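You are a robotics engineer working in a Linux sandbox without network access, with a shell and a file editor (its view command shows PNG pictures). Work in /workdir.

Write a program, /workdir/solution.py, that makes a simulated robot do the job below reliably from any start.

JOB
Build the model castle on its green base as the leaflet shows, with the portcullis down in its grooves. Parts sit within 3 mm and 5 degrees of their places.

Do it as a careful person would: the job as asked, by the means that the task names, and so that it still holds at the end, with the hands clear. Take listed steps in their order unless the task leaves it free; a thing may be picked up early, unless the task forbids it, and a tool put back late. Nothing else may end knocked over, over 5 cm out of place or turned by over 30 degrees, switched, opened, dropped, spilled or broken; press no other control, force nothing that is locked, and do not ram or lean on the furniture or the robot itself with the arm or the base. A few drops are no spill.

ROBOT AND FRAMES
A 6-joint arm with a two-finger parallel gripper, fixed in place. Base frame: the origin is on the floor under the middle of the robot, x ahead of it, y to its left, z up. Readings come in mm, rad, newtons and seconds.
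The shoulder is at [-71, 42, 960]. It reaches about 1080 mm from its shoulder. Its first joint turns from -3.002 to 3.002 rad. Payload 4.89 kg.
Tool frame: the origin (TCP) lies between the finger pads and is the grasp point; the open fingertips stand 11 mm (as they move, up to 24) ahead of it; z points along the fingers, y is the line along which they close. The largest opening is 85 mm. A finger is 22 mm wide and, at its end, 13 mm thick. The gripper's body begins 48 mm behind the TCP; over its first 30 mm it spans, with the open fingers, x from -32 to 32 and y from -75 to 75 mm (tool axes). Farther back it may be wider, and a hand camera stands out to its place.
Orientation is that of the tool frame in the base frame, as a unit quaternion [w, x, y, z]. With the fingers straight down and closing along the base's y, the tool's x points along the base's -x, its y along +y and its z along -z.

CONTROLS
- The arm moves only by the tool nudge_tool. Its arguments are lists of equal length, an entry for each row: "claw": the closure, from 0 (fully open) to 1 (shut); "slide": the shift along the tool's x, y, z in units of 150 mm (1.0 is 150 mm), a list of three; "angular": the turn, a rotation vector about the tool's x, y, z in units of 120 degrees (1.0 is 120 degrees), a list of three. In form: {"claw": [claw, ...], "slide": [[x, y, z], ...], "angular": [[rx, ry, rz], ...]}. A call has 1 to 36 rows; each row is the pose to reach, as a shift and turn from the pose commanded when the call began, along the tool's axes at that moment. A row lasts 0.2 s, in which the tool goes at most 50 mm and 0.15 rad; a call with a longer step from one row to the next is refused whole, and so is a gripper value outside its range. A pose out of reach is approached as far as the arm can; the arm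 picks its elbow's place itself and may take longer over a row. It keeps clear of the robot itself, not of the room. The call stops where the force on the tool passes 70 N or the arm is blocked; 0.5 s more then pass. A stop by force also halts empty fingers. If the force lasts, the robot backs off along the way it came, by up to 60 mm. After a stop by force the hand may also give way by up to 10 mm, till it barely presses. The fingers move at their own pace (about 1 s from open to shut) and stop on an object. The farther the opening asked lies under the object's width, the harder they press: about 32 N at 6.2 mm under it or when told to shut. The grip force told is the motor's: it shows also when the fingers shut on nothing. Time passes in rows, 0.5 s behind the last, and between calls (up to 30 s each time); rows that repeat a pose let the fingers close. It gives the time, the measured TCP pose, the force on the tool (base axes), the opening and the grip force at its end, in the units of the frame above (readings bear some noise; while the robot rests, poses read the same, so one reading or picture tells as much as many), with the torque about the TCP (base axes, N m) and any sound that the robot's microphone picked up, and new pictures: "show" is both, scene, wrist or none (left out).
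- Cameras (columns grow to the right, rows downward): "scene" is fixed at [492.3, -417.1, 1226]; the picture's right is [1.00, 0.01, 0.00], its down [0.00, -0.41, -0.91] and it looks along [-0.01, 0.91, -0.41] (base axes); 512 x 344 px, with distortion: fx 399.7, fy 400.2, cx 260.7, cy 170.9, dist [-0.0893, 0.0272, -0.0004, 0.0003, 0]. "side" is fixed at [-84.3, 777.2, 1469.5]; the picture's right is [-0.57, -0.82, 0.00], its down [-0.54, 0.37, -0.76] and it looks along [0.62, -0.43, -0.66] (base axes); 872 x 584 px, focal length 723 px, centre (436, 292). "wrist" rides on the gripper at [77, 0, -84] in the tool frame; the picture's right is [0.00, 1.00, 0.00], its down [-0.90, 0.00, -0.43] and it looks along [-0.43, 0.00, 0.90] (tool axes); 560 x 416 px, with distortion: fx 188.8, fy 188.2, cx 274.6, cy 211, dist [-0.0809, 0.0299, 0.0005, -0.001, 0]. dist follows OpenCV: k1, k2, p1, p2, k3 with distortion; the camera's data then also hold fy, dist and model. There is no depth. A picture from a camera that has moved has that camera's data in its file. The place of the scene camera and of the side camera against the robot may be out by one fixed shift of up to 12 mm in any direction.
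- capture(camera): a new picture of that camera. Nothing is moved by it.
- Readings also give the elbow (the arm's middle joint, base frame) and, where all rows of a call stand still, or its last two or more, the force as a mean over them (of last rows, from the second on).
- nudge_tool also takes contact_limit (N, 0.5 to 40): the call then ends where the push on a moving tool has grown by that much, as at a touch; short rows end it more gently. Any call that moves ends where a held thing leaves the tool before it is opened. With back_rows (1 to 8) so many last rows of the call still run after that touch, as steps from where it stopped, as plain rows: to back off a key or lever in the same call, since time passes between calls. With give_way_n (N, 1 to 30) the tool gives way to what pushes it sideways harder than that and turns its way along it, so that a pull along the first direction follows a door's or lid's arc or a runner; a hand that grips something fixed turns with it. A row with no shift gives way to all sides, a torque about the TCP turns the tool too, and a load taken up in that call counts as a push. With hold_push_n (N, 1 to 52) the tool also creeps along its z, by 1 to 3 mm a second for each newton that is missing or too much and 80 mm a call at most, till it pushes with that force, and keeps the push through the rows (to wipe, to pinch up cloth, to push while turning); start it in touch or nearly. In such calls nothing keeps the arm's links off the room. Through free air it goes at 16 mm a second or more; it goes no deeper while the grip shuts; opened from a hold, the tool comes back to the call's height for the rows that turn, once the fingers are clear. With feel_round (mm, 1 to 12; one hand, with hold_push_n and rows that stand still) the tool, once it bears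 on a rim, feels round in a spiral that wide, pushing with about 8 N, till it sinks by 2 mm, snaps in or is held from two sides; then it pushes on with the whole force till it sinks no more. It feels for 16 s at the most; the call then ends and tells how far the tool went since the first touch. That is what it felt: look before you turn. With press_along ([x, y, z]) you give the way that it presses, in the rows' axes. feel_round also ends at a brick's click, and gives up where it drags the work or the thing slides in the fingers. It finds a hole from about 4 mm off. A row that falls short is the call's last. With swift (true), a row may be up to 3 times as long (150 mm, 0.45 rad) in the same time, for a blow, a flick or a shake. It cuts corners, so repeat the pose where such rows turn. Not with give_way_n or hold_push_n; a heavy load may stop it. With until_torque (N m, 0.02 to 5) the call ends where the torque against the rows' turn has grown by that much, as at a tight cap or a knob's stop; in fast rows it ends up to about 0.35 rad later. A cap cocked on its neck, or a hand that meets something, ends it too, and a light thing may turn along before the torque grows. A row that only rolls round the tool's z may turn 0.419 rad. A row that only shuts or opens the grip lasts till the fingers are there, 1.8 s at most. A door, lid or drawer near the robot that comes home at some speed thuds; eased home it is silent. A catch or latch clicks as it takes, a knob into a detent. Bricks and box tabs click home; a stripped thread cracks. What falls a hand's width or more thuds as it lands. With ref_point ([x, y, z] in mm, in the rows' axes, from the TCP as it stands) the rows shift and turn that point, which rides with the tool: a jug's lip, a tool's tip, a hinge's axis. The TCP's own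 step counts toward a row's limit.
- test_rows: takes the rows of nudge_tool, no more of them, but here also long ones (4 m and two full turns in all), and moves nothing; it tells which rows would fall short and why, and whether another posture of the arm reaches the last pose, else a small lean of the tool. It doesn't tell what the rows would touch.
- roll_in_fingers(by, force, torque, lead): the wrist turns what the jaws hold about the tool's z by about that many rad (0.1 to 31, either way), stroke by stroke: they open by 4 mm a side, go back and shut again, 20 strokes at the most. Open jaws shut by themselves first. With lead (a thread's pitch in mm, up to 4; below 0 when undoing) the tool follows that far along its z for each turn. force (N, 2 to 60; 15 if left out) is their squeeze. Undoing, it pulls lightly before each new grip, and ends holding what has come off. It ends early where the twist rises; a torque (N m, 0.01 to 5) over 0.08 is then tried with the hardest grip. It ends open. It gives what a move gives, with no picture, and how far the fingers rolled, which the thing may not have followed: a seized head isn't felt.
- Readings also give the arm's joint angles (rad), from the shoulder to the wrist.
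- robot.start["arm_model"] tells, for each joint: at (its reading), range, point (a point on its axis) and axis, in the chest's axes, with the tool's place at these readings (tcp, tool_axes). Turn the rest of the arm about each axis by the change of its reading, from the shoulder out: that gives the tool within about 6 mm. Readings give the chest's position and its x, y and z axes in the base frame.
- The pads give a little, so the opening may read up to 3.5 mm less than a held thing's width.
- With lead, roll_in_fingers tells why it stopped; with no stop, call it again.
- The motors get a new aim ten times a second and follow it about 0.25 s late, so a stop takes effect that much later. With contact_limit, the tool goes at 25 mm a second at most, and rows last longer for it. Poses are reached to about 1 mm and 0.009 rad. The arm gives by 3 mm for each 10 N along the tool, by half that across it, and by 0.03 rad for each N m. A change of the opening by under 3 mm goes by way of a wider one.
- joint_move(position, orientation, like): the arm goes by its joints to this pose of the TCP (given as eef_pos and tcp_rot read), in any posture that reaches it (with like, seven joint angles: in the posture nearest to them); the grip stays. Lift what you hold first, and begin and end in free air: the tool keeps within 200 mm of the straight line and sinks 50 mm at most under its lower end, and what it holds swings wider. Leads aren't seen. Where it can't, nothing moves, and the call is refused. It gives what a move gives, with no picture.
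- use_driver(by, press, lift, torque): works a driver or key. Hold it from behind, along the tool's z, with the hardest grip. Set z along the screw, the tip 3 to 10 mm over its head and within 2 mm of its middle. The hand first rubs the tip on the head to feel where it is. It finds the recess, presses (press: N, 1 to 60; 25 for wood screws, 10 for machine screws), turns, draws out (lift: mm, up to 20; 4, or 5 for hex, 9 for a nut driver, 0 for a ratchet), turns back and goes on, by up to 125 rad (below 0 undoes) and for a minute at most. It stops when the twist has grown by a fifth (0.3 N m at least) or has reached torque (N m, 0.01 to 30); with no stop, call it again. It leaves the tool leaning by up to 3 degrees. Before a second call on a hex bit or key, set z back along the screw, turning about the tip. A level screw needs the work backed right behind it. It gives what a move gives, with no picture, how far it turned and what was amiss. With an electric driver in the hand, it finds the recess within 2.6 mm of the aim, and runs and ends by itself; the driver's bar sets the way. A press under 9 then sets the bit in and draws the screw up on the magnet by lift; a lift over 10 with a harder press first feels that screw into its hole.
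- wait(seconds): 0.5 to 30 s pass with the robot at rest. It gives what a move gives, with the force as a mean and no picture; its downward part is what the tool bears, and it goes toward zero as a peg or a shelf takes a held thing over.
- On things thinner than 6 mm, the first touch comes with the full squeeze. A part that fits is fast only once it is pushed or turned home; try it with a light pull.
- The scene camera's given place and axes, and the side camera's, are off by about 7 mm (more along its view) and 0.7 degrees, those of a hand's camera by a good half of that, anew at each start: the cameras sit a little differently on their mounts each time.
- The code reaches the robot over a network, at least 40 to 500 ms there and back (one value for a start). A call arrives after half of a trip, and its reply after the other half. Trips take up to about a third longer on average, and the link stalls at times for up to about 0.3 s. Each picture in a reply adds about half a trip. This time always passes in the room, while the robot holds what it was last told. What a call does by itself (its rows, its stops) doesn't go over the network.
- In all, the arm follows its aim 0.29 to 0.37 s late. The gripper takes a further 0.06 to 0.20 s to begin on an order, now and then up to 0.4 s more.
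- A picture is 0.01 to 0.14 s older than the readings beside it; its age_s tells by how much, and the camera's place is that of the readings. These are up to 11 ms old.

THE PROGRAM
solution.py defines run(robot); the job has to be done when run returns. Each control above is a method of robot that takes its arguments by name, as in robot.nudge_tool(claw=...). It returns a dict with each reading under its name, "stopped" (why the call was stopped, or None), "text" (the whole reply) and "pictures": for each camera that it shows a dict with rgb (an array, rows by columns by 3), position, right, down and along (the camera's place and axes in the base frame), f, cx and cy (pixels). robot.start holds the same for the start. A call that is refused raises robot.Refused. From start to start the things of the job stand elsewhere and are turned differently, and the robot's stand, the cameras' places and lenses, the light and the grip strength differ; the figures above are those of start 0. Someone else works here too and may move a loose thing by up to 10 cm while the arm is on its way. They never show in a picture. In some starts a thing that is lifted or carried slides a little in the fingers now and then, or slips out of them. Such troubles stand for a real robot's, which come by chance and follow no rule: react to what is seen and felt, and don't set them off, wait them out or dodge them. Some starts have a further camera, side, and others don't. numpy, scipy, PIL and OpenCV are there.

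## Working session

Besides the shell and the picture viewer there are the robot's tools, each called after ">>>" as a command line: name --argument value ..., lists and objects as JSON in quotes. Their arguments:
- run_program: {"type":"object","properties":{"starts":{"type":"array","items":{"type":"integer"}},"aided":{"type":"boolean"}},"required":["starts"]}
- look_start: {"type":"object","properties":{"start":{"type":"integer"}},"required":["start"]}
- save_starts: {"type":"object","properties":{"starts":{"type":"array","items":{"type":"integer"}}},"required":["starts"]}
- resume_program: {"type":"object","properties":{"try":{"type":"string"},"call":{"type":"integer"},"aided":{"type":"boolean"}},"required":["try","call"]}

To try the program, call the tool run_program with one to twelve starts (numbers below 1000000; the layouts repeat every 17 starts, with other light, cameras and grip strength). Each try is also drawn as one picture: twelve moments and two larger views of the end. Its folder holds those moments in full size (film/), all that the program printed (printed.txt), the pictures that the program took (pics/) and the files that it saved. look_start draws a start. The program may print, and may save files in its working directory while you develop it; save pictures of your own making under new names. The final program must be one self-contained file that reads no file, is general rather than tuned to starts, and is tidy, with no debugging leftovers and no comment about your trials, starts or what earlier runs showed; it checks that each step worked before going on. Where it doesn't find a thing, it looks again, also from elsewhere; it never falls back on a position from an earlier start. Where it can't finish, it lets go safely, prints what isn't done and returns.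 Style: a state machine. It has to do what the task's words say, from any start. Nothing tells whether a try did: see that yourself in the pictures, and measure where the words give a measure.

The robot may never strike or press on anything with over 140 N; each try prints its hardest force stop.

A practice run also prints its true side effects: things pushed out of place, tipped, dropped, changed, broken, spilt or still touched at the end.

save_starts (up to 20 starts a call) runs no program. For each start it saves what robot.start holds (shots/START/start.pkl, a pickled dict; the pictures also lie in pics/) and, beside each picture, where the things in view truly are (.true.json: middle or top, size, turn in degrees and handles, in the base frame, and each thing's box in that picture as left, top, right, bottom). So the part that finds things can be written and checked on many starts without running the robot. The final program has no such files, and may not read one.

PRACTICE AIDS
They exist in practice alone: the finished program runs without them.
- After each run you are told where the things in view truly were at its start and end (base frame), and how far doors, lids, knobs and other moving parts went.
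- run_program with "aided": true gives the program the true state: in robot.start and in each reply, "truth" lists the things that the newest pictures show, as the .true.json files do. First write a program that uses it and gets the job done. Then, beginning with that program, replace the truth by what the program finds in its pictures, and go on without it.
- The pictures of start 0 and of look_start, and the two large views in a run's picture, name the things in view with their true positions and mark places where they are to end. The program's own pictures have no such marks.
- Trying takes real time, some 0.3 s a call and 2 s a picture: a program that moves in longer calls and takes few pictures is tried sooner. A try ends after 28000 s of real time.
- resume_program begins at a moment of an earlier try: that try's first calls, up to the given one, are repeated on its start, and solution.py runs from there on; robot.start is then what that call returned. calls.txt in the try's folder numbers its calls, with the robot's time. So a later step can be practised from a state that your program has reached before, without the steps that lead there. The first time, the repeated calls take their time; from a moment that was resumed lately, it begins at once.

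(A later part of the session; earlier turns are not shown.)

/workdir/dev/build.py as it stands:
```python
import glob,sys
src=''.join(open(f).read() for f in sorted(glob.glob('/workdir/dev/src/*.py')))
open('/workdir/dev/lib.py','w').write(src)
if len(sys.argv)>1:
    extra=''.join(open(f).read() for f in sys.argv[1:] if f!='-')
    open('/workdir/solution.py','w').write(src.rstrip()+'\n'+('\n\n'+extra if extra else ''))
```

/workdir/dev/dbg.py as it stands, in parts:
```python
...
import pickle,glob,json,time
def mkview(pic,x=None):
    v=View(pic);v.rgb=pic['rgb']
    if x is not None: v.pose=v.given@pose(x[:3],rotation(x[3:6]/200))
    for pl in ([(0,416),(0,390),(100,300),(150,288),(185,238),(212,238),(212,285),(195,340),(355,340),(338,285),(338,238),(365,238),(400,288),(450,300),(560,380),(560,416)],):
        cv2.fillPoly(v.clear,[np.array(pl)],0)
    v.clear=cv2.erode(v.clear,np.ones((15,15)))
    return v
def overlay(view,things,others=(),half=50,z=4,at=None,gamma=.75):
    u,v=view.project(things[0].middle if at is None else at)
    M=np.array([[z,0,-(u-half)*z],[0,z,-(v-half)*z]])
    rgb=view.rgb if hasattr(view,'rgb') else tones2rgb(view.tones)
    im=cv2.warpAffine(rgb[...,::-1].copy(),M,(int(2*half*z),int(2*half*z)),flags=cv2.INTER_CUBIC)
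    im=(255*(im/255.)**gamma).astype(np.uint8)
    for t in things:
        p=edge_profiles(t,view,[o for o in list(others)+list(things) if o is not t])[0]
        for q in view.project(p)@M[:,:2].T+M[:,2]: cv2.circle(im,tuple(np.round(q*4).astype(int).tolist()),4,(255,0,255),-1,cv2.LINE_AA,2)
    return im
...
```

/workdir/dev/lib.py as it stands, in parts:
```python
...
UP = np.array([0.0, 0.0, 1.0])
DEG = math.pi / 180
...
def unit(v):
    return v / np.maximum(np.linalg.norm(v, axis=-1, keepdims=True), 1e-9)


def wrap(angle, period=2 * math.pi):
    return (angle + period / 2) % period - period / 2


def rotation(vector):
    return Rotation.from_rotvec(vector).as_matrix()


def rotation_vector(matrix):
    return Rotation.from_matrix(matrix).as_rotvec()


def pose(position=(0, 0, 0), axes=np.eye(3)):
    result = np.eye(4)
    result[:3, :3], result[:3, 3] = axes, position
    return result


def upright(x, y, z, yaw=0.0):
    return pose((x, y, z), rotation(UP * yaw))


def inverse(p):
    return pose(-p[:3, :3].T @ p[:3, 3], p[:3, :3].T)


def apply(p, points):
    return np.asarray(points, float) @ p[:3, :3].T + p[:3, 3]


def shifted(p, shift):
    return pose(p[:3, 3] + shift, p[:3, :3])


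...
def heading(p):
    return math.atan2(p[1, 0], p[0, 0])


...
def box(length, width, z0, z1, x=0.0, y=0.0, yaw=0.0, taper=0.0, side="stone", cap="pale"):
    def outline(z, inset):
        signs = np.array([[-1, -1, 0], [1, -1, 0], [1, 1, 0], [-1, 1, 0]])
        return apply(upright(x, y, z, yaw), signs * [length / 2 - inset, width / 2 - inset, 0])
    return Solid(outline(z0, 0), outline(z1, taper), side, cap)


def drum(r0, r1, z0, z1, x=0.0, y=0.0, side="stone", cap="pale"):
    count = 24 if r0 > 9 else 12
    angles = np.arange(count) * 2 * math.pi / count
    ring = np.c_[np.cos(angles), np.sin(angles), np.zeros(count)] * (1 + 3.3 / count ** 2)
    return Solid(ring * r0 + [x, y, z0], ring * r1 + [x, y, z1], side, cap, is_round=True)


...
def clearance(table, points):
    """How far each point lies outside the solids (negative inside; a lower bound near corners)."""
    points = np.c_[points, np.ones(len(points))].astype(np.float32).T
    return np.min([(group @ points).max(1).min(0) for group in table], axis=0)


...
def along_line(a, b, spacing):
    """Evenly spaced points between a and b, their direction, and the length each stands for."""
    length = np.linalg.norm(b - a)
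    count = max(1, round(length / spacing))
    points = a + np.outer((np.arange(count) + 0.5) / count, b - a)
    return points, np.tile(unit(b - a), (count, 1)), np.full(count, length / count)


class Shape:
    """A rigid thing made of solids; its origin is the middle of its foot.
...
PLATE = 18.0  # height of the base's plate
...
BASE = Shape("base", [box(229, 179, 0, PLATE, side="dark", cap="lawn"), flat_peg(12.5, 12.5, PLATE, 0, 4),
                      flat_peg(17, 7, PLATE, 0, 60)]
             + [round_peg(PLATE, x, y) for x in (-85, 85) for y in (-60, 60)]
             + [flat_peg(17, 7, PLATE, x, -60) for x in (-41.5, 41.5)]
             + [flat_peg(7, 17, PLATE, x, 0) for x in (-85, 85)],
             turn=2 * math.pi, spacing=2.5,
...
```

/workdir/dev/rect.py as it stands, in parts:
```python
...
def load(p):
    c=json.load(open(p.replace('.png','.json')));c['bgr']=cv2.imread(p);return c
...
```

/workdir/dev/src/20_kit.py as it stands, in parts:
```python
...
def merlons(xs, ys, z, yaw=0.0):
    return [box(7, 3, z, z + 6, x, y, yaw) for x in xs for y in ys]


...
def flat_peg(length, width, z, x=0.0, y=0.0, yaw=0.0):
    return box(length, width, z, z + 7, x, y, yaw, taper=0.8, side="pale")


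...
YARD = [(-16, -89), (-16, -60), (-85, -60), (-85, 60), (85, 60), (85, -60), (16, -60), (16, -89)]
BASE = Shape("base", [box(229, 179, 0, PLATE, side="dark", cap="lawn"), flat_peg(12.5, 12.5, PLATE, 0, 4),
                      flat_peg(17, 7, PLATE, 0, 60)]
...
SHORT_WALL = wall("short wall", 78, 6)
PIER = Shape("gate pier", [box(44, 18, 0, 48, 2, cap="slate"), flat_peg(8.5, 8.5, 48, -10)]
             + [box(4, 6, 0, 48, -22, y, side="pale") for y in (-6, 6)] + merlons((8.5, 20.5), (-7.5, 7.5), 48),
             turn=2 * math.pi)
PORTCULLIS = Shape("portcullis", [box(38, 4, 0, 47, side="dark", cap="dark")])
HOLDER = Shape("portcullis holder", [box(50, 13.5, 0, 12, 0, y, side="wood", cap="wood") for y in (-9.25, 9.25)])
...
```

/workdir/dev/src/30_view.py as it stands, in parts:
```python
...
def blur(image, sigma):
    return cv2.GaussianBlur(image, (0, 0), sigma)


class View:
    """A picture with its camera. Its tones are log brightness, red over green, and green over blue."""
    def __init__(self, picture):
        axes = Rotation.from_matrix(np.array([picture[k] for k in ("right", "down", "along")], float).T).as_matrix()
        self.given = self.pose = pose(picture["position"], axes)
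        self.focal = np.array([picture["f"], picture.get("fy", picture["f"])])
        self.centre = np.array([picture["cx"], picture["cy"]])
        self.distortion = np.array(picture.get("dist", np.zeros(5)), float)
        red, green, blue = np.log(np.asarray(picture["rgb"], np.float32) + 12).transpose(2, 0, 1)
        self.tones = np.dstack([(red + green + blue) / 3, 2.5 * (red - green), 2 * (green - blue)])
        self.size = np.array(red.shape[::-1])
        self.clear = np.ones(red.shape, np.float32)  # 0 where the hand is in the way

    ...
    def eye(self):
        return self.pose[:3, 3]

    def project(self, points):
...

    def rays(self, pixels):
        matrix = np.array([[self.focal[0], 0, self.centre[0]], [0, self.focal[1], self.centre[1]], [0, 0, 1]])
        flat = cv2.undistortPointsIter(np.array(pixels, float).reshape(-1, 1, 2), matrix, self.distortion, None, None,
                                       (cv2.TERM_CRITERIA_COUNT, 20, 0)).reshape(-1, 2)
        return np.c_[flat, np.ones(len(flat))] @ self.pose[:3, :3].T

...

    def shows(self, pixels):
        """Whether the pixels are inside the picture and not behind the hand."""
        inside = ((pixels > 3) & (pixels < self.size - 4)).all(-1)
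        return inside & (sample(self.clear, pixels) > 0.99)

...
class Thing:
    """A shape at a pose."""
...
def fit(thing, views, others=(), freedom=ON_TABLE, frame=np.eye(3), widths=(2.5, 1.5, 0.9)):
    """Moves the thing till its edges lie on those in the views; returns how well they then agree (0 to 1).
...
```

```bash
cd /workdir/dev; python3 - <<'E'
s=open('src/20_kit.py').read()
s=s.replace('box(229, 179, 0','box(230, 180, 0').replace('flat_peg(12.5, 12.5','flat_peg(12, 12').replace('flat_peg(8.5, 8.5','flat_peg(8, 8')
s=s[:s.index('PORTCULLIS =')]+'''PORTCULLIS = Shape("portcullis", [box(38, 4, 0, 50, side="dark", cap="dark")])
HOLDER = Shape("portcullis holder", [box(50, 13, 0, 13, 0, y, side="wood", cap="wood") for y in (-9.5, 9.5)])
LINTEL = Shape("lintel", [box(80, 24, 0, 20)] + merlons(np.linspace(-36, 36, 7), (-10.5, 10.5), 20))
BATTLEMENT = Shape("battlement", [drum(22, 22.5, 0, 11, cap="brown")]
                   + [box(3, 8.5, 11, 19, 20.3 * math.cos(a), 20.3 * math.sin(a), a) for a in np.arange(8) * math.pi / 4],
                   turn=math.pi / 4)
CONE = Shape("cone roof", [drum(19.5, 21, 0, 9, side="dark", cap="red"), drum(22, 0.5, 9, 43, side="red", cap="red")], turn=0)
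ROOF = Shape("keep roof", [box(48, 48, 0, 13), drum(4, 3, 13, 20, side="pale")]
             + merlons((-20.5, -6.8, 6.8, 20.5), (-22.5, 22.5), 13) + merlons((-22.5, 22.5), (-7, 7), 13, math.pi / 2),
             turn=math.pi / 2)
TURRET = Shape("turret", [drum(10.8, 10.8, 0, 24.5), drum(11.2, 0.5, 24.5, 43, side="blue", cap="blue"),
                          drum(1.2, 1.5, 43, 49, side="gold", cap="gold")], turn=0)


'''
open('src/20_kit.py','w').write(s)
E
cat > src/40_arm.py <<'E'
# ---------------------------------------------------------------- the arm

FIRST_AXIS = np.array([60.0, 0.0, 960.0])  # where the arm's first two axes meet
WRIST_TO_TCP, WRIST_LINK, WRIST_ASIDE = 242.0, 100.0, 133.3
MAX_STRETCH, MAX_ROLL = 800.0, 2.92
FULL_OPENING = 85.0


def downward(position, yaw, lean=(0, 0, 0)):
    """The tool's pose with its fingers down and its x axis along yaw, leaned by a rotation vector."""
    c, s = math.cos(yaw), math.sin(yaw)
    return pose(position, rotation(lean) @ np.array([[c, s, 0], [s, -c, 0], [0, 0, -1]]))


def yaw_and_lean(tool):
    axis = np.cross(-UP, tool[:3, 2])
    lean = unit(axis) * math.atan2(np.linalg.norm(axis), -tool[2, 2])
    ahead = rotation(-lean) @ tool[:3, 0]
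    return math.atan2(ahead[1], ahead[0]), lean


def posture(tool):
    """The arm's stretch, the angles of its first and last joints, and its wrist's two bends."""
    wrist = tool[:3, 3] - WRIST_TO_TCP * tool[:3, 2] - FIRST_AXIS
    swing = math.atan2(wrist[1], wrist[0]) - math.asin(min(1.0, WRIST_ASIDE / math.hypot(*wrist[:2])))
    outward = np.array([math.cos(swing), math.sin(swing), 0])
    link = unit(np.cross(tool[:3, 2], np.cross(UP, outward)))
    bend = wrist - WRIST_LINK * link
    roll = math.atan2(link @ tool[:3, 1], -link @ tool[:3, 0])
    return math.hypot(bend @ outward, bend[2]), swing, roll, FIRST_AXIS + np.array([wrist, bend])


def reachable(tool):
    stretch, _, roll, _ = posture(tool)
    return 250 < stretch < MAX_STRETCH and abs(roll) < MAX_ROLL


def between(start, end, stride=45.0):
    """Poses from start to end, a row apart; the hand turns the way that its last joint allows."""
    (yaw, lean), (end_yaw, end_lean) = yaw_and_lean(start), yaw_and_lean(end)
    (_, swing, roll, _), (_, end_swing, end_roll, _) = posture(start), posture(end)
    turn = (end_swing - end_roll) - (swing - roll)
    turn += wrap(end_yaw - yaw - turn)
    shift = end[:3, 3] - start[:3, 3]
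    count = max(1, math.ceil(np.linalg.norm(shift) / stride), math.ceil(math.hypot(turn, *(end_lean - lean)) / 0.135))
    return [downward(start[:3, 3] + shift * t, yaw + turn * t, lean + (end_lean - lean) * t)
            for t in np.arange(1, count + 1) / count]


def angle_between(p, q):
    return float(np.linalg.norm(rotation_vector(p[:3, :3].T @ q[:3, :3])))


class Arm:
    """The arm and its gripper. Moves are reckoned from the measured pose, so errors don't add up."""

    def __init__(self, robot):
        self.robot, self.claw = robot, 0.0
        self.note(robot.start)

    def note(self, reply):
        w, x, y, z = reply["tcp_rot"]
        self.pose = pose(reply["eef_pos"], Rotation.from_quat([x, y, z, w]).as_matrix())
        self.force, self.opening, self.reply = np.array(reply["ft_force"]), reply["grip_width"], reply
        self.stopped = reply["stopped"]

    def send(self, poses, **options):
        """One call that takes the tool through these poses; turns finer than the readings are left out."""
        steps = [inverse(self.pose) @ p for p in poses]
        turns = np.array([rotation_vector(step[:3, :3]) for step in steps])
        turns *= np.abs(turns).max() > 0.22 * DEG
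        self.note(self.robot.nudge_tool(claw=[self.claw] * len(steps), slide=[(s[:3, 3] / 150).tolist() for s in steps],
                                        angular=(turns / (120 * DEG)).tolist(), **{"show": "none", **options}))

    def move(self, *goals, stride=45.0, rest=0, **options):
        """Goes through the goals in straight lines, and returns whether nothing stopped it."""
        poses = [self.pose]
        for goal in goals:
            poses += between(poses[-1], goal, stride)
        poses = poses[1:] + poses[-1:] * rest
        while poses:
            count = next((i for i, p in enumerate(poses) if i == 34 or angle_between(self.pose, p) > 2.8), len(poses))
            if count < len(poses) and len(poses) - count <= rest:
                count -= 2
            self.send(poses[:count], **{**options, **({"show": "none"} if count < len(poses) else {})})
            poses = poses[count:]
            if self.stopped:
                return False
        return True

    def settle(self, goal, within=0.6, tries=5):
        """Creeps up on the goal in free air."""
        for _ in range(tries):
            miss = goal[:3, 3] - self.pose[:3, 3]
            if np.linalg.norm(miss * [1, 1, 0.4]) < within and angle_between(goal, self.pose) < 0.35 * DEG:
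                break
            self.move(shifted(goal, -0.2 * miss))

    def set_opening(self, width):
        self.claw = float(np.clip(1 - width / FULL_OPENING, 0, 1))
        self.send([self.pose] * 2)


E
cat > e_head.py <<'E'
import pickle, sys
class Spy:
    def __init__(s, robot):
        s.r = robot; s.start = robot.start; s.Refused = robot.Refused; s.log = []; s.tag = ''; s.n = 0
        s.out = open('out.txt', 'w')
    def say(s, *a):
        print(*a, file=s.out, flush=True)
    def __getattr__(s, name):
        def call(**kw):
            r = getattr(s.r, name)(**kw); s.n += 1
            if r.get('pictures'): s.log.append((s.tag, r))
            return r
        return call
    def save(s): pickle.dump(s.log, open('log.pkl', 'wb'))
E
cat > e1.py <<'E'
def run(robot):
    r=Spy(robot);a=Arm(r);say=r.say
    B=upright(484,357,740,-45*DEG)
    def st(tag,ref=None,text=False):
        say(r.n,tag,(a.pose[:3,3]-(0 if ref is None else ref[:3,3])).round(1),'F',a.force,'T',a.reply['wrist_torque'],'w',a.opening,a.reply['grasp_force'],a.stopped,a.reply['time'], a.reply['text'] if text else '')
    yaw=225*DEG
    G=downward((426,617,740+20+19),yaw)
    a.claw=1-60/85
    a.move(shifted(G,UP*120));a.move(shifted(G,UP*50));a.settle(shifted(G,UP*50));a.move(G,stride=20);a.settle(G);st('at',G)
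    a.move(a.pose,show='wrist')
    a.set_opening(0);st('closed',G,True);g=a.pose[:3,3]-G[:3,3];a.move(a.pose,show='wrist')
    a.move(shifted(G,UP*120),show='wrist',rest=1);st('up',G)
    P=downward(apply(B,(-85,-60,18+39))+g*[0,0,1],yaw)
    a.move(shifted(P,UP*100));a.move(shifted(P,UP*14))
    for off in [(0,0),(1.5,0),(-1.5,0),(0,1.5),(0,-1.5),(3,0),(-3,0),(0,3),(0,-3),(5,0)]:
        H=shifted(P,[*off,10]);a.move(H);a.settle(H,.45);st(f'hover {off}',P)
        a.move(shifted(a.pose,-UP*14),stride=2,contact_limit=6);st('  down',P,off==(0,0))
        a.note(r.wait(seconds=.5));st('  wait',P)
        if off==(0,0):
            a.move(shifted(a.pose,-UP*5),stride=1,contact_limit=12);st('  push',P,True)
            a.move(a.pose,show='both')
        a.move(shifted(a.pose,UP*16),stride=4);st('  up',P)
    a.move(a.pose,show='both')
    r.save()
E
python3 build.py e_head.py e1.py
```

```text
(no output)
```

>>> run_program --starts '[0]' --aided true

```text
start 0: the program ran to its end; ended at 94 s after 74 calls; force stops 0; side effects: cs tower0 is still touched; picture: runs/008_start0/film.png
truly, at the start (base frame, mm): castle base middle [484.0, 357.0, 752.0], turned -45.0 degrees; tall tower drum middle [426.0, 617.0, 768.0], turned 33.0 degrees; tall tower drum middle [485.0, 646.0, 768.0], turned 38.0 degrees; tall tower drum middle [748.0, 376.0, 768.0], turned -28.0 degrees; tall tower drum middle [865.0, 380.0, 768.0], turned -141.0 degrees; short tower drum middle [393.0, 702.0, 757.0], turned 90.0 degrees; red cone roof middle [427.0, 527.0, 761.0], turned 54.0 degrees; round battlement middle [258.0, 478.0, 749.0], turned 45.0 degrees; short castle wall middle [361.0, 564.0, 761.0], turned -163.0 degrees; gate pier middle [510.0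, 573.0, 767.0], turned 31.0 degrees; short tower drum middle [740.0, 274.0, 757.0], turned -39.0 degrees; red cone roof middle [681.0, 330.0, 761.0], turned -146.0 degrees; round battlement middle [565.0, 198.0, 749.0], turned -162.0 degrees; short castle wall middle [693.0, 190.0, 761.0], turned 54.0 degrees; gate pier middle [662.0, 240.0, 767.0], turned -34.0 degrees; long castle wall middle [600.0, 588.0, 761.0], turned 138.0 degrees
truly, at the end (base frame, mm): castle base middle [484.0, 356.0, 752.0], turned -45.0 degrees; tall tower drum middle [387.0, 375.0, 809.0], turned 33.0 degrees; tall tower drum middle [485.0, 646.0, 768.0], turned 38.0 degrees; tall tower drum middle [748.0, 376.0, 768.0], turned -28.0 degrees; tall tower drum middle [865.0, 380.0, 768.0], turned -141.0 degrees; short tower drum middle [393.0, 702.0, 757.0], turned 90.0 degrees; red cone roof middle [427.0, 527.0, 761.0], turned 54.0 degrees; round battlement middle [258.0, 478.0, 749.0], turned 45.0 degrees; short castle wall middle [361.0, 564.0, 761.0], turned -163.0 degrees; gate pier middle [510.0, 573.0, 767.0], turned 31.0 degrees; short tower drum middle [740.0, 274.0, 757.0], turned -39.0 degrees; red cone roof middle [681.0, 330.0, 761.0], turned -146.0 degrees; round battlement middle [565.0, 198.0, 749.0], turned -162.0 degrees; short castle wall middle [693.0, 190.0, 761.0], turned 54.0 degrees; gate pier middle [662.0, 240.0, 767.0], turned -34.0 degrees; long castle wall middle [600.0, 588.0, 761.0], turned 138.0 degrees
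```

```bash
cd /workdir; cut -c1-900 runs/008_start0/out.txt; cat > dev/shw.py <<'E'
import pickle,sys,cv2,numpy as np
L=pickle.load(open(f'/workdir/runs/{sys.argv[1]}/log.pkl','rb'))
idx=[int(i) for i in sys.argv[2:]] or range(len(L))
ims=[L[i][1]['pictures']['wrist']['rgb'][...,::-1].copy() for i in idx]
for i,m in zip(idx,ims): cv2.putText(m,f'{i} {L[i][0]}',(5,18),0,.6,(0,255,255),2)
n=3
while len(ims)%n: ims.append(ims[0]*0)
cv2.imwrite('/workdir/v/a.png',np.vstack([np.hstack(ims[i:i+n]) for i in range(0,len(ims),n)]))
E
python3 dev/shw.py 008_start0
```

```text
5 at [-0.1 -0.1 -0.4] F [ 0.1  0.1 -0.3] T [-0.03, -0.01, -0.01] w 60.4 0.1 None 7.7 
7 closed [-0.2 -0.1 -0.4] F [-0.1  0.6 -0.4] T [-0.02, -0.01, 0.01] w 39.3 31.7 None 10.6 time: 10.6
eef_pos: [425.8, 616.9, 778.6]
tcp_rot: [0.0, -0.383, 0.924, 0.001]
ft_force: [-0.1, 0.6, -0.4]
mean force: [-0.02, 0.12, 0.05]
wrist_torque: [-0.02, -0.01, 0.01]
grip_width: 39.3
grasp_force: 31.7
joint angles: [0.846, 0.773, 0.0, 1.466, 2.239, 1.569, 0.063]
elbow: [249.4, 224.8, 1262.6]
joints allow a turn about the tool's z of: [2.967, -2.967]
chest position: [0.0, -0.2, 959.9]
chest axes: [[1.0, 0.0, 0.0], [0.0, 1.0, 0.0], [0.0, 0.0, 1.0]]
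9 up [  0.5   0.5 120.3] F [ 0.8  0.9 -0.9] T [0.0, 0.0, 0.0] w 39.3 31.2 None 13.2 
17 hover (0, 0) [ 0.   0.  10.3] F [ 0.1  1.  -1. ] T [-0.01, -0.03, 0.03] w 39.3 31.5 None 22.3 
18   down [0.5 0.  0. ] F [ 0.9 -0.3  0.1] T [-0.03, -0.02, 0.02] w 39.3 30.9 stopped in row 7: the force on the tool changed by as much as was asked; the commanded pose now lies on the row's line, as far along as the tool got 24.6 time: 24.6
eef_pos: [382.0, 374.7, 796.6]
tcp_rot: [0.0, -0.383, 0.924, 0.001]
ft_force: [0.9, -0.3, 0.1]
wrist_torque: [-0.03, -0.02, 0.02]
grip_width: 39.3
grasp_force: 30.9
joint angles: [0.586, 0.356, 0.0, 2.166, 2.522, 1.569, -0.199]
elbow: [179.0, 88.4, 1360.8]
joints allow a turn about the tool's z of: [3.142, -2.793]
chest position: [0.0, -0.2, 959.9]
chest axes: [[1.0, 0.0, 0.0], [0.0, 1.0, 0.0], [0.0, 0.0, 1.0]]
stopped in row 7: the force on the tool changed by as much as was asked; the commanded pose now lies on the row's line, as far along as the tool got
19   wait [0.5 0.  0. ] F [0.6 0.7 0.1] T [0.02, 0.0, 0.0] w 39.3 31.7 None 25.7 
20   push [0.5 0.  0. ] F [0.  0.4 1.1] T [0.01, 0.0, -0.02] w 39.3 31.1 stopped in row 5: the force on the tool changed by as much as was asked; the commanded pose now lies on the row's line, as far along as the tool got 27.7 time: 27.7
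eef_pos: [382.0, 374.7, 796.6]
tcp_rot: [0.0, -0.383, 0.924, 0.001]
ft_force: [0.0, 0.4, 1.1]
wrist_torque: [0.01, 0.0, -0.02]
grip_width: 39.3
grasp_force: 31.1
joint angles: [0.586, 0.356, 0.0, 2.166, 2.522, 1.569, -0.199]
elbow: [179.0, 88.4, 1360.8]
joints allow a turn about the tool's z of: [3.142, -2.793]
chest position: [0.0, -0.2, 959.9]
chest axes: [[1.0, 0.0, 0.0], [0.0, 1.0, 0.0], [0.0, 0.0, 1.0]]
stopped in row 5: the force on the tool changed by as much as was asked; the commanded pose now lies on the row's line, as far along as the tool got
22   up [ 0.1 -0.2 15.7] F [-0.4  0.2 -0.3] T [-0.02, -0.01, 0.0] w 39.3 31.2 None 30.4 
23 hover (1.5, 0) [ 1.4 -0.1 10.4] F [-0.2  0.2 -0.1] T [0.04, 0.03, -0.01] w 39.3 30.6 None 31.5 
24   down [ 2.2 -0.3  7. ] F [-0.6  0.   0.9] T [0.02, -0.01, -0.01] w 39.3 30.7 stopped in row 5: the force on the tool changed by as much as was asked; the commanded pose now lies on the row's line, as far along as the tool got 33.0 
25   wait [ 2.2 -0.3  7. ] F [-0.1 -0.1  0.4] T [0.01, 0.01, -0.05] w 39.3 31.2 None 34.1 
26   up [ 1.9  0.1 22.8] F [-0.1 -0.2  0. ] T [0.01, 0.02, -0.02] w 39.3 31.9 None 35.7 
28 hover (-1.5, 0) [-1.3  0.1 10. ] F [ 0.   0.3 -0.6] T [-0.02, 0.02, -0.01] w 39.3 31.7 None 37.7 
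29   down [-0.5 -0.2  4.8] F [ 1.2  0.6 -1.9] T [0.02, -0.03, 0.04] w 39.3 31.7 stopped in row 6: the force on the tool changed by as much as was asked; the commanded pose now lies on the row's line, as far along as the tool got 39.4 
30   wait [-0.8 -0.1  5.3] F [1.6 0.4 0.5] T [0.01, -0.1, 0.03] w 39.3 30.8 None 40.5 
31   up [-1.6 -0.2 20.7] F [ 0.9 -0.8 -0.6] T [0.0, -0.01, 0.02] w 39.3 31.4 None 42.1 
34 hover (0, 1.5) [-0.1  1.9  9.7] F [ 0.7 -0.7 -1.1] T [0.0, 0.0, -0.01] w 39.3 31.9 None 45.1 
35   down [0.  2.  7.1] F [0.8 0.3 0.1] T [0.01, -0.05, 0.0] w 39.3 31.1 stopped in row 4: the force on the tool changed by as much as was asked; the commanded pose now lies on the row's line, as far along as the tool got 46.5 
36   wait [0.  2.  7.1] F [0.5 0.8 0. ] T [0.01, 0.0, 0.03] w 39.3 31.7 None 47.6 
37   up [-0.3  1.7 22.9] F [ 0.4  0.8 -0.8] T [-0.02, -0.01, 0.01] w 39.3 31.5 None 49.2 
39 hover (0, -1.5) [ 0.  -1.3  9.4] F [-0.4 -0.5 -0.1] T [0.0, 0.0, -0.01] w 39.3 31.2 None 51.2 
40   down [-0.1 -0.7  0.1] F [-1.6  0.6 -0.7] T [0.02, -0.03, -0.02] w 39.3 30.8 stopped in row 7: the force on the tool changed by as much as was asked; the commanded pose now lies on the row's line, as far along as the tool got 53.3 
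41   wait [-0.1 -0.8  0.1] F [ 0.   2.3 -0.3] T [0.07, -0.01, -0.01] w 39.3 31.3 None 54.4 
42   up [ 0.  -1.4 15.9] F [ 0.2 -0.5 -0.8] T [0.01, -0.03, 0.01] w 39.3 31.1 None 56.1 
43 hover (3, 0) [ 3.  -0.2  9.8] F [-0.4 -0.4 -0.9] T [-0.01, -0.01, 0.02] w 39.3 31.9 None 57.2 
44   down [ 2.6 -0.2  7. ] F [ 0.1  0.6 -0.4] T [-0.01, -0.01, 0.01] w 39.3 31.1 stopped in row 4: the force on the tool changed by as much as was asked; the commanded pose now lies on the row's line, as far along as the tool got 58.6 
45   wait [ 2.6 -0.2  7. ] F [ 0.2  0.5 -0.4] T [-0.03, 0.01, 0.03] w 39.3 32.1 None 59.7 
46   up [ 2.4 -0.5 22.8] F [ 0.1  0.4 -1.3] T [-0.02, 0.02, -0.03] w 39.3 31.2 None 61.2 
52 hover (-3, 0) [-3.5 -0.7  9.8] F [ 0.3  0.1 -0.1] T [-0.03, 0.0, -0.04] w 39.3 31.5 None 67.3 
53   down [-3.8 -0.7  7.2] F [-0.2  0.7 -0.4] T [-0.02, 0.02, 0.01] w 39.3 31.0 stopped in row 4: the force on the tool changed by as much as was asked; the commanded pose now lies on the row's line, as far along as the tool got 68.7 
54   wait [-3.8 -0.7  7.2] F [-0.3  0.3 -0.4] T [0.04, -0.02, -0.02] w 39.3 31.1 None 69.8 
55   up [-3.1 -0.6 23.5] F [-0.5 -0.5 -0.6] T [-0.01, -0.02, -0.01] w 39.3 31.3 None 71.4 
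58 hover (0, 3) [0.3 3.2 9.7] F [ 0.7  0.  -1.1] T [0.0, -0.03, -0.03] w 39.3 32.0 None 74.4 
59   down [0.3 3.1 7. ] F [ 0.2 -0.2  0. ] T [-0.02, -0.01, 0.01] w 39.3 31.4 stopped in row 5: the force on the tool changed by as much as was asked; the commanded pose now lies on the row's line, as far along as the tool got 76.0 
60   wait [0.3 3.1 7. ] F [0.8 0.  0.1] T [-0.01, -0.02, 0.0] w 39.3 31.6 None 77.0 
61   up [ 0.   2.5 22.9] F [-0.6  0.4 -0.8] T [-0.01, 0.04, 0.01] w 39.3 30.9 None 78.6 
63 hover (0, -3) [ 0.2 -2.8  9.8] F [ 0.  -0.1 -1.1] T [-0.02, -0.01, -0.01] w 39.3 30.9 None 80.6 
64   down [-0.1 -2.4  4.4] F [-0.4  3.1 -1.9] T [0.08, 0.01, 0.06] w 39.3 31.3 stopped in row 5: the force on the tool changed by as much as was asked; the commanded pose now lies on the row's line, as far along as the tool got 82.3 
65   wait [ 0.  -2.4  4.9] F [-0.6  2.7 -1.8] T [0.08, 0.04, -0.02] w 39.3 31.3 None 83.4 
66   up [ 0.1 -2.7 21.7] F [ 0.3  0.5 -0.8] T [0.0, -0.03, 0.0] w 39.3 31.8 None 85.0 
70 hover (5, 0) [ 5.1 -0.4  9.7] F [ 1.1 -0.5 -1.1] T [0.02, 0.05, 0.02] w 39.3 30.9 None 89.0 
71   down [ 5.  -0.2  6.9] F [-0.3 -0.1  0.4] T [-0.03, 0.03, -0.01] w 39.3 31.6 stopped in row 5: the force on the tool changed by as much as was asked; the commanded pose now lies on the row's line, as far along as the tool got 90.5 
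72   wait [ 5.  -0.2  6.9] F [-0.5  0.8  1. ] T [-0.03, 0.01, 0.01] w 39.3 31.2 None 91.6 
73   up [ 5.1 -0.4 22.6] F [0.1 0.4 0.1] T [0.01, 0.02, -0.04] w 39.3 31.5 None 93.2 
```

View /workdir/v/a.png

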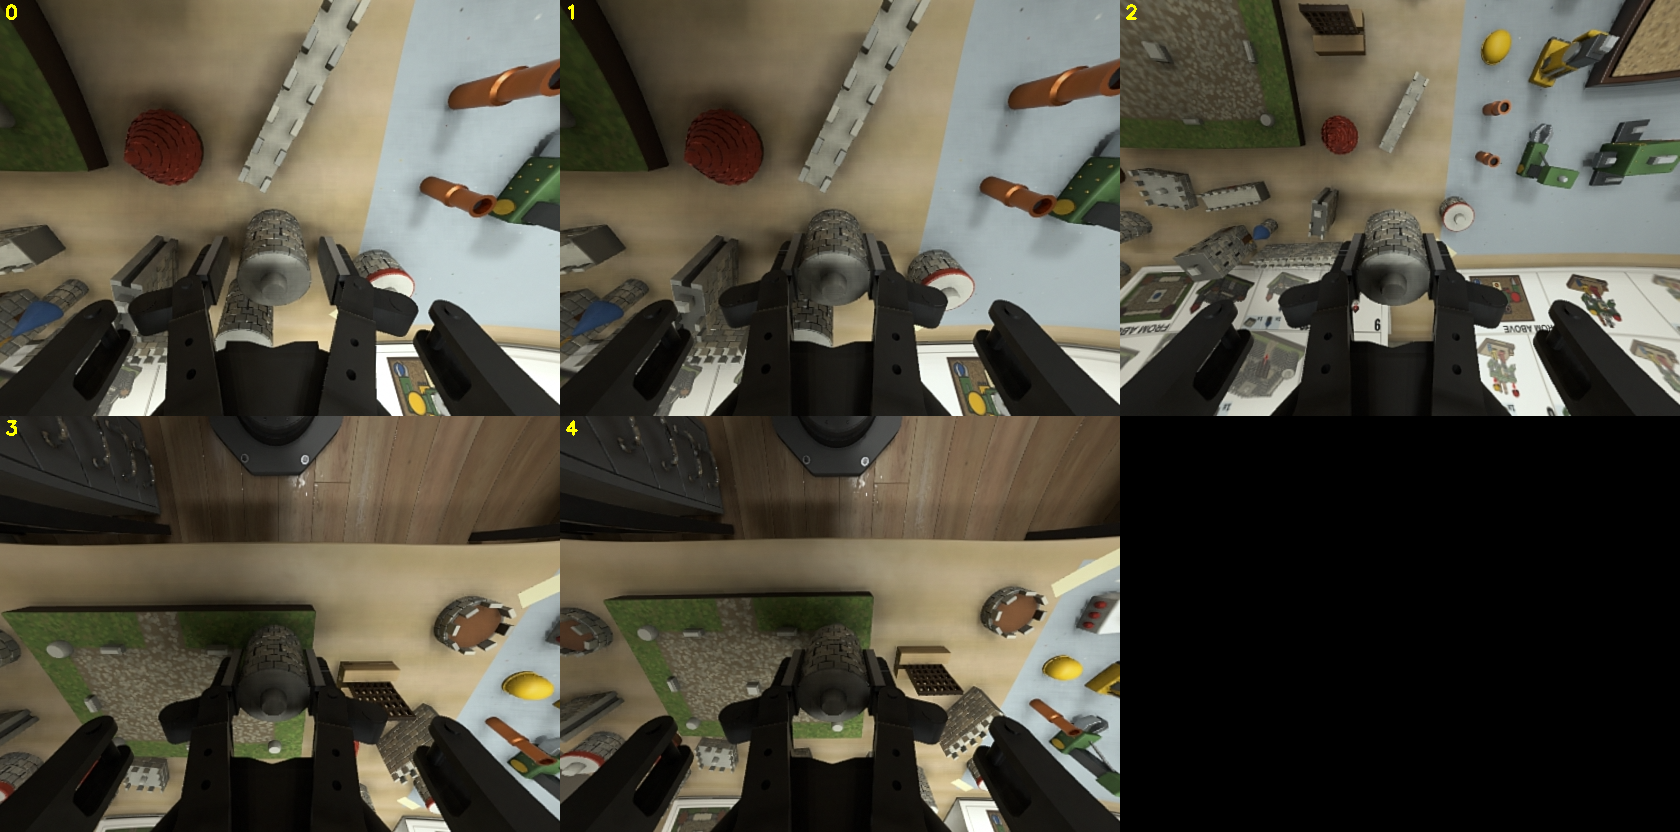

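```bash
cd /workdir/dev; cat > src/45_hand.py <<'E'
# ---------------------------------------------------------------- the hand and its camera

def tip_ahead(opening):
    """How far the fingertips stand ahead of the TCP."""
    return math.sqrt(57.5 ** 2 - (opening / 2 - 5.7) ** 2) - 33


def hand_blocks(opening):
    """The hand as convex blocks, each a half width along the tool's x and a profile in its y and z."""
    face, tip = opening / 2, tip_ahead(opening)
    swing = 0.7 - math.asin((face - 5.7) / 57.5)
    y, z = 30.6 + 31.7 * math.cos(swing - 0.12), -83.5 + 31.7 * math.sin(swing - 0.12)
    finger = [(11, [(face, tip), (face + 13, tip), (face + 13, tip - 38), (face, tip - 38)]),
              (13.5, [(face + 5, tip - 22), (face + 14, tip - 22), (face + 31, tip - 46), (face + 31, tip - 57), (face + 2, tip - 50)]),
              (19.5, [(face + 2, tip - 39), (face + 14, tip - 41), (20, -80), (6, -76)]),
              (11, [(face + 20, tip - 51), (face + 31, tip - 47), (y + 7, z + 4), (y + 7, z - 7), (30, -90)])]
    palm = [(32, [(-24, -56), (24, -56), (43, -80), (43, -150), (-43, -150), (-43, -80)])]
    return [(half, np.array(profile) * [side, 1]) for half, profile in finger for side in (1, -1)] \
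        + [(half, np.array(profile, float)) for half, profile in palm]


def hand_skin(opening):
    """Points over the hand, its camera and the arm's last link, in the tool's frame."""
    points = [(x, y, z) for x in np.arange(30, 106, 15) for y in (-28, -14, 0, 14, 28) for z in (-60, -85, -115)]
    points += [(50 * math.cos(a), 50 * math.sin(a), z) for a in np.arange(12) * math.pi / 6 for z in (-140, -175, -210)]
    for half, profile in hand_blocks(opening):
        rim = np.vstack([profile] + [along_line(a, b, 6)[0][:, :2] for a, b in
                                     zip(np.c_[profile, profile[:, 0] * 0], np.roll(np.c_[profile, profile[:, 0] * 0], 1, 0))])
        points += [(x, y, z) for x in np.linspace(-half, half, 5) for y, z in rim if z > -115]
    return np.array(points, float)


class Camera:
    """The hand camera. Its mount is known roughly at first, and exactly once it is calibrated."""

    def __init__(self, arm):
        self.arm = arm
        self.nominal = self.mount = inverse(arm.pose) @ View(arm.reply["pictures"]["wrist"]).pose

    def view(self, reply):
        """The hand camera's picture in a reply, with the hand masked out."""
        view = View(reply["pictures"]["wrist"])
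        view.tool = pose(reply["eef_pos"], view.pose[:3, :3] @ self.nominal[:3, :3].T)
        view.pose = view.tool @ self.mount
        for half, profile in hand_blocks(reply["grip_width"]):
            profile = np.maximum(profile, [-99, -100])
            rim = np.vstack([profile + (np.roll(profile, 1, 0) - profile) * t for t in (0, 0.33, 0.67)])
            pixels = view.project(apply(view.tool, [(x, y, z) for x in (-half, 0, half) for y, z in rim]))
            cv2.fillConvexPoly(view.clear, cv2.convexHull(np.clip(pixels, -2000, 2000).astype(np.int32)), 0)
        margin = 17 if self.mount is self.nominal else 7
        view.clear = cv2.erode(view.clear, np.ones((margin, margin), np.uint8))
        return view

    def look(self, *goals, **options):
        """Moves through the goals (or stays), and takes a picture at rest."""
        if not self.arm.move(*(goals or [self.arm.pose]), rest=2, show="wrist", **options):
            self.arm.move(self.arm.pose, rest=1, show="wrist")
        return self.view(self.arm.reply)


E
cat > src/35_chart.py <<'E'
# ---------------------------------------------------------------- charts of the table

class Chart:
    """A level grid over the table, laid out along the axes of a frame; pictures are mapped onto it."""

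    def __init__(self, frame, low, high, step):
        self.step = step
        self.origin = frame @ upright(*low, 0)
        self.size = tuple(int((b - a) / step) + 1 for a, b in zip(low, high))

    def places(self, cells, height=0.0):
        cells = np.asarray(cells, float)
        return apply(self.origin, np.concatenate([cells * self.step, cells[..., :1] * 0 + np.expand_dims(height, -1)], -1))

    def cells(self, points):
        return apply(inverse(self.origin), points)[..., :2] / self.step

    def all_cells(self):
        return np.dstack(np.meshgrid(np.arange(self.size[0]), np.arange(self.size[1])))

    def flatten(self, view, height):
        """The view's tones on the level at this height, and where it shows that level."""
        plane = inverse(view.pose) @ self.origin @ upright(0, 0, height)
        homography = plane[:3, [0, 1, 3]] * [self.step, self.step, 1]
        pixels = cv2.initUndistortRectifyMap(view.matrix, view.distortion, np.linalg.inv(homography), np.eye(3),
                                             self.size, cv2.CV_32FC2)[0]
        shown = cv2.remap(view.clear, pixels, None, cv2.INTER_NEAREST)
        shown *= np.add.outer(np.arange(self.size[1]) * homography[2, 1], np.arange(self.size[0]) * homography[2, 0]) \
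            > 20 - homography[2, 2]
        return cv2.remap(view.tones, pixels, None, cv2.INTER_LINEAR, borderMode=cv2.BORDER_REPLICATE), shown


E
cat > src/50_base.py <<'E'
# ---------------------------------------------------------------- finding the base, and calibrating on it

TABLE_GUESS = 740.0


def greenness(tones):
    return 0.25 * tones[..., 2] - 0.8 * tones[..., 1]


def find_base(views, around, span, step):
    """The pose at which the lawn's pattern best matches the views, and the match (1 is perfect)."""
    chart = Chart(upright(*around), (-span - 170,) * 2, (span + 170,) * 2, step)
    window = Chart(np.eye(4), (-170, -170), (170, 170), step)
    maps = [chart.flatten(view, PLATE) for view in views]
    green = sum((greenness(tones) - np.median(greenness(view.tones))) * shown for (tones, shown), view in zip(maps, views))
    green = np.clip(green / (sum(shown for _, shown in maps) + 1e-3), 0.05, 0.4)
    best = (-1.0, None)
    for yaw in np.arange(-180, 180, 1.5 * step) * DEG:
        x, y, _ = (window.places(window.all_cells()) @ rotation(UP * yaw)).transpose(2, 0, 1)
        lawn = (abs(x) < 115) & (abs(y) < 90) & ((abs(x) > 85) | (abs(y) > 60)) & ((abs(x) > 16) | (y > 0))
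        area = (abs(x) < 135) & (abs(y) < 110)
        pattern = ((lawn - lawn[area].mean()) * area).astype(np.float32)
        match, mean, square = (cv2.matchTemplate(image, kernel, cv2.TM_CCORR) for image, kernel in
                               ((green, pattern / np.linalg.norm(pattern)), (green, np.float32(area)), (green ** 2, np.float32(area))))
        _, score, _, cell = cv2.minMaxLoc(match / np.sqrt(np.maximum(square - mean ** 2 / area.sum(), 0) + 1e-3 * area.sum()))
        best = max(best, (score, upright(*(chart.places(cell) + [170, 170, 0]), yaw)), key=lambda pair: pair[0])
    return best[1], best[0]


def texture(tones, shown, scale):
    """The pattern at one scale, freed of shadows; at coarse scales that of the lawn."""
    image = greenness(tones) if scale > 2.5 else tones[..., 0]
    image = blur(image * shown, scale) / (blur(shown, scale) + 1e-3) - blur(image * shown, 3 * scale) / (blur(shown, 3 * scale) + 1e-3)
    return image / np.sqrt(blur(image ** 2 * shown, 10) / (blur(shown, 10) + 1e-3) + 1e-5)


def calibrate(camera, views, base):
    """Adjusts the camera's mount and the base's height till the lawn and yard look the same in all views.

    Returns how alike they then look (1 is perfect).
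    """
    likeness = 0.0
    for scale in (6, 6, 4, 4, 3, 3, 2, 2, 1.4, 1.4, 1, 1, 1):
        chart = Chart(base.pose, (-112, -87), (112, 87), 1.0)
        points = chart.places(chart.all_cells(), PLATE)
        flat = clearance(BASE.table, apply(inverse(base.pose), points.reshape(-1, 3)) + 4 * UP) > 3.9
        flat = cv2.erode(np.float32(flat.reshape(points.shape[:2])), np.ones((5, 5), np.uint8))
        maps = [chart.flatten(view, PLATE) for view in views]
        images = np.array([texture(tones, shown, scale) for tones, shown in maps])
        weights = np.array([cv2.erode(shown, np.ones((7, 7), np.uint8)) * flat for _, shown in maps])
        shares = weights / (weights.sum(0) + 1e-3)
        mean = (images * shares).sum(0)
        dy, dx = ((np.gradient(images, axis=axis) * shares).sum(0) for axis in (1, 2))
        rise = np.dstack([dx, dy, 0 * dx]) @ base.pose[:3, :3].T
        jacobian = []
        for view in views:
            ray = points - view.eye
            across = rise - UP * ((rise * ray).sum(-1) / ray[..., 2])[..., None]
            jacobian.append(np.dstack([across @ view.pose[:3, :3], np.cross(ray, across) @ view.pose[:3, :3] / 200, -across[..., 2]]))
        jacobian = np.array(jacobian)
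        jacobian -= (jacobian * shares[..., None]).sum(0)
        rows = (jacobian * weights[..., None]).reshape(-1, 7)
        step = np.linalg.solve(rows.T @ rows + 20 / scale ** 2 * np.eye(7), rows.T @ (images - mean).ravel())
        camera.mount = camera.mount @ pose(step[:3], rotation(step[3:6] / 200))
        base.pose = shifted(base.pose, UP * step[6])
        for view in views:
            view.pose = view.tool @ camera.mount
        likeness = float((mean ** 2 * weights).sum() / (images ** 2 * weights).sum())
    return likeness


E
python3 - <<'E'
s=open('src/30_view.py').read()
s=s.replace('self.given = self.pose = pose(picture["position"], axes)','self.pose, self.tool = pose(picture["position"], axes), None')
s=s.replace('''        self.distortion = np''','''        self.matrix = np.array([[self.focal[0], 0, self.centre[0]], [0, self.focal[1], self.centre[1]], [0, 0, 1]])
        self.distortion = np''')
a=s.index('    def rays(');b=s.index('    def shows(')
s=s[:a]+s[b:]
open('src/30_view.py','w').write(s)
s=open('dbg.py').read()
a=s.index('def mkview');b=s.index('def overlay')
s=s[:a]+'''class FakeRobot:
    def __init__(s,start): s.start=start
def mkcam(start): return Camera(Arm(FakeRobot(start)))
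'''+s[b:]
open('dbg.py','w').write(s)
E
python3 build.py; cat > t6.py <<'E'
from dbg import *
for s in range(17):
    d=pickle.load(open(f'../shots/{s}/start.pkl','rb'));cam=mkcam(d)
    tr=[t for t in json.load(open(f'../shots/{s}/pics/000_scene.true.json'))['things']+json.load(open(f'../shots/{s}/pics/000_side.true.json'))['things'] if t['name']=='castle base'][0]
    o=[]
    for V in ([View(d['pictures']['scene'])],[cam.view(d)],[View(d['pictures']['side'])]):
        t0=time.time();p,sc=find_base(V,(450,150,740),600,5)
        o.append(f"{sc:.2f} {(p[:2,3]-tr['centre'][:2]).round()} {wrap(heading(p)-tr['yaw']*DEG)/DEG:.0f}")
    print(s,' | '.join(o),round(time.time()-t0,1))
for s in (0,2,6):
    L=pickle.load(open(f'../runs/006_start{s}/log.pkl','rb'));cam=mkcam(L[0][1])
    V=[cam.view(r) for t,r in L if t=='cal'];tr=L[0][1]['truth'][0]
    p,sc=find_base([cam.view(L[1][1])],(*tr['centre'][:2],740),60,2);print(p[:3,3],heading(p)/DEG,sc,tr['centre'],tr['yaw'])
    b=Thing(BASE,p);t0=time.time();lk=calibrate(cam,V,b);d=inverse(cam.nominal)@cam.mount
    print(lk,d[:3,3].round(2),(rotation_vector(d[:3,:3])*200).round(2),b.pose[2,3],np.load(f'x6_{s}.npy').round(2),time.time()-t0)
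    print(fit(b,V,widths=(3,2.5,1.5,.9)),b.pose[:3,3],heading(b.pose)/DEG, cam.mount[:3,3])
E
python3 t6.py
```

```text
0 0.90 [ 6. -7.] 0 | 0.51 [-4.  3.] -180 | 0.89 [-4.  8.] 0 0.3
1 0.80 [-8. 16.] 0 | 0.65 [-8. -4.] 0 | 0.91 [2. 1.] 0 0.3
2 0.85 [-29.  13.] -1 | 0.74 [-9. -2.] -1 | 0.88 [  6. -17.] -1 0.2
3 0.79 [ 15. -17.] -4 | 0.60 [-5.  8.] 3 | 0.82 [-5. 13.] 3 0.2
4 0.77 [14. -6.] 1 | 0.55 [-6. -1.] 1 | 0.90 [ 4. -6.] 1 0.2
5 0.81 [-29.  22.] 0 | 0.84 [-4. -8.] 0 | 0.91 [-4.  2.] 0 0.2
6 0.77 [  5. -38.] 2 | 0.85 [-10.   2.] 2 | 0.86 [-10.  -8.] 2 0.3
7 0.83 [  5. -33.] 0 | 0.60 [ 5. 12.] 0 | 0.92 [-10.  -3.] 0 0.3
8 0.83 [-19.  10.] -2 | 0.88 [-4.  0.] -2 | 0.88 [ 1. -5.] -2 0.3
9 0.85 [ 18. -21.] -3 | 0.86 [ 3. -6.] -3 | 0.86 [-12.   4.] -3 0.3
10 0.83 [ 5. -2.] 0 | 0.87 [ -5. -12.] 0 | 0.92 [-20.   3.] 0 0.3
11 0.82 [-4.  9.] 0 | 0.85 [-4.  9.] 0 | 0.89 [11. -1.] 0 0.3
12 0.87 [ -7. -11.] 0 | 0.90 [ 3. -6.] 0 | 0.90 [-12.   9.] 0 0.3
13 0.58 [-40. -41.] -3 | 0.84 [ 5. -6.] -3 | 0.82 [-5. 24.] -3 0.3
14 0.87 [-19.   3.] -2 | 0.80 [ 1. -2.] -2 | 0.89 [11. -7.] -2 0.3
15 0.77 [21. -8.] 0 | 0.75 [1. 2.] 0 | 0.91 [ 1. -8.] 0 0.4
16 0.76 [-13.  12.] 2 | 0.65 [-13.  -3.] 2 | 0.87 [ 2. 12.] 2 0.3
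[486. 357. 740.] -45.00000000000001 0.9316546226884072 [484.0, 357.0, 752.0] -45.0
0.9672979116439819 [ 1.18  0.69 -1.4 ] [ 0.97 -0.74 -0.59] 739.8058724434286 [ 1.3300e+00  1.3800e+00 -1.9000e-01  1.2300e+00 -7.9000e-01 -4.1000e-01
  7.5782e+02] 2.1467740535736084
0.8788080624612832 [484.31137152 357.03410199 739.80587244] -44.85560145901316 [ 76.18030529   1.47995402 -85.85639542]
[512. 294. 740.] -45.00000000000001 0.9012534569012605 [514.0, 302.0, 752.0] -44.0
0.9194522500038147 [ 5.56  1.97 -2.49] [-2.45 -0.44 -0.85] 740.4700081897265 [ 4.3600e+00  1.2100e+00 -2.8900e+00 -2.3500e+00 -5.0000e-01 -5.8000e-01
  7.5834e+02] 1.7747962474822998
0.8559990708410428 [513.61914796 302.41688342 740.47000819] -43.81365112784328 [ 77.09380373   4.41332657 -87.79111407]
[422. 384. 740.] -39.0 0.9306649521066868 [430.0, 388.0, 752.0] -39.0
0.9122299551963806 [-4.15  4.32  4.15] [-0.6   0.34 -0.69] 740.0786899704283 [-2.6800e+00  3.7400e+00  3.2500e+00 -4.4000e-01  1.1000e-01 -1.3000e-01
  7.5737e+02] 1.6149802207946777
0.8493670245788246 [430.20734939 388.0496652  740.07868997] -39.3722404732644 [ 72.01218126  -2.89843903 -82.71278199]
```

```bash
cd /workdir/dev; sed -n '/^def run/,$p' ../runs/006_start0/solution.py; python3 - <<'E'
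import json,glob,numpy as np,cv2
ims=[]
for s in range(17):
    T={}
    for f in glob.glob(f'../shots/{s}/pics/*.true.json'):
        for t in json.load(open(f))['things']: T[(t['name'],tuple(t['centre']))]=t
    b=[t for t in T.values() if t['name']=='castle base'][0]
    im=np.full((330,450,3),255,np.uint8);a=np.radians(b['yaw']);R=np.array([[np.cos(a),np.sin(a)],[-np.sin(a),np.cos(a)]])
    f=lambda p:(R@(np.array(p[:2])-b['centre'][:2]))*[.5,-.5]+[245,225]
    for t in T.values():
        c=f(t['centre']);d=np.hypot(t['centre'][0]-60,t['centre'][1]);col=(0,0,255) if d>905 else (0,0,0)
        if 'drum' in t['name'] or 'cone' in t['name'] or 'round' in t['name']: cv2.circle(im,tuple(c.astype(int).tolist()),10,col,1)
        else: cv2.polylines(im,[cv2.boxPoints((tuple(c),(t['size'][0]/2,t['size'][1]/2),b['yaw']-t['yaw'])).astype(int)],True,col)
    cv2.circle(im,tuple(f((60,0)).astype(int).tolist()),455,(0,160,0),1);cv2.putText(im,f"{s} yaw{b['yaw']}",(4,14),0,.5,(255,0,0));cv2.rectangle(im,(0,0),(449,329),(180,180,180))
    ims.append(im)
ims+=[ims[0]*0]*3
cv2.imwrite('../v/a.png',np.vstack([np.hstack(ims[i:i+4]) for i in range(0,20,4)]))
E
```

```text
def run(robot):
    a=Arm(robot)
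    print(ik(a.p,a.R),robot.start['joint angles'])
    T=robot.start['truth'];b=T[0];y=math.radians(b['yaw'])
    a.log.append(('start',robot.start))
    B=np.array([*b['centre'][:2],740.]); ex=np.array([math.cos(y),math.sin(y),0]); ey=np.cross(UP,ex)
    y0=y-math.pi/2
    def at(tag,u,v,h,dy,pitch=0,roll=0):
        R=down(y0+math.radians(dy))@rot(np.radians([roll,pitch,0]))
        p=B+ex*u+ey*v+UP*h
        while ik(p,R)[0]>800: p[:2]-=(p[:2]-[60,0])/np.linalg.norm(p[:2]-[60,0])*5
        r=a.look(tag,p,R)
        if r['stopped']: raise RuntimeError
    at('high',0,0,280,0)
    at('cal',0,30,125,0)
    at('cal',0,0,110,0,0,22)
    at('cal',0,0,110,0,0,-22)
    at('cal',-20,20,110,60)
    at('cal',-20,-20,125,120)
    at('cal',0,-20,110,150,20)
    for u in range(250,-481,-90): at('sur',u,20,130,90)
    for u in range(-370,351,90): at('sur',u,190,130,-90)
    at('cal',20,20,110,-60)
    at('cal',20,-20,125,-120)
    a.save()
```

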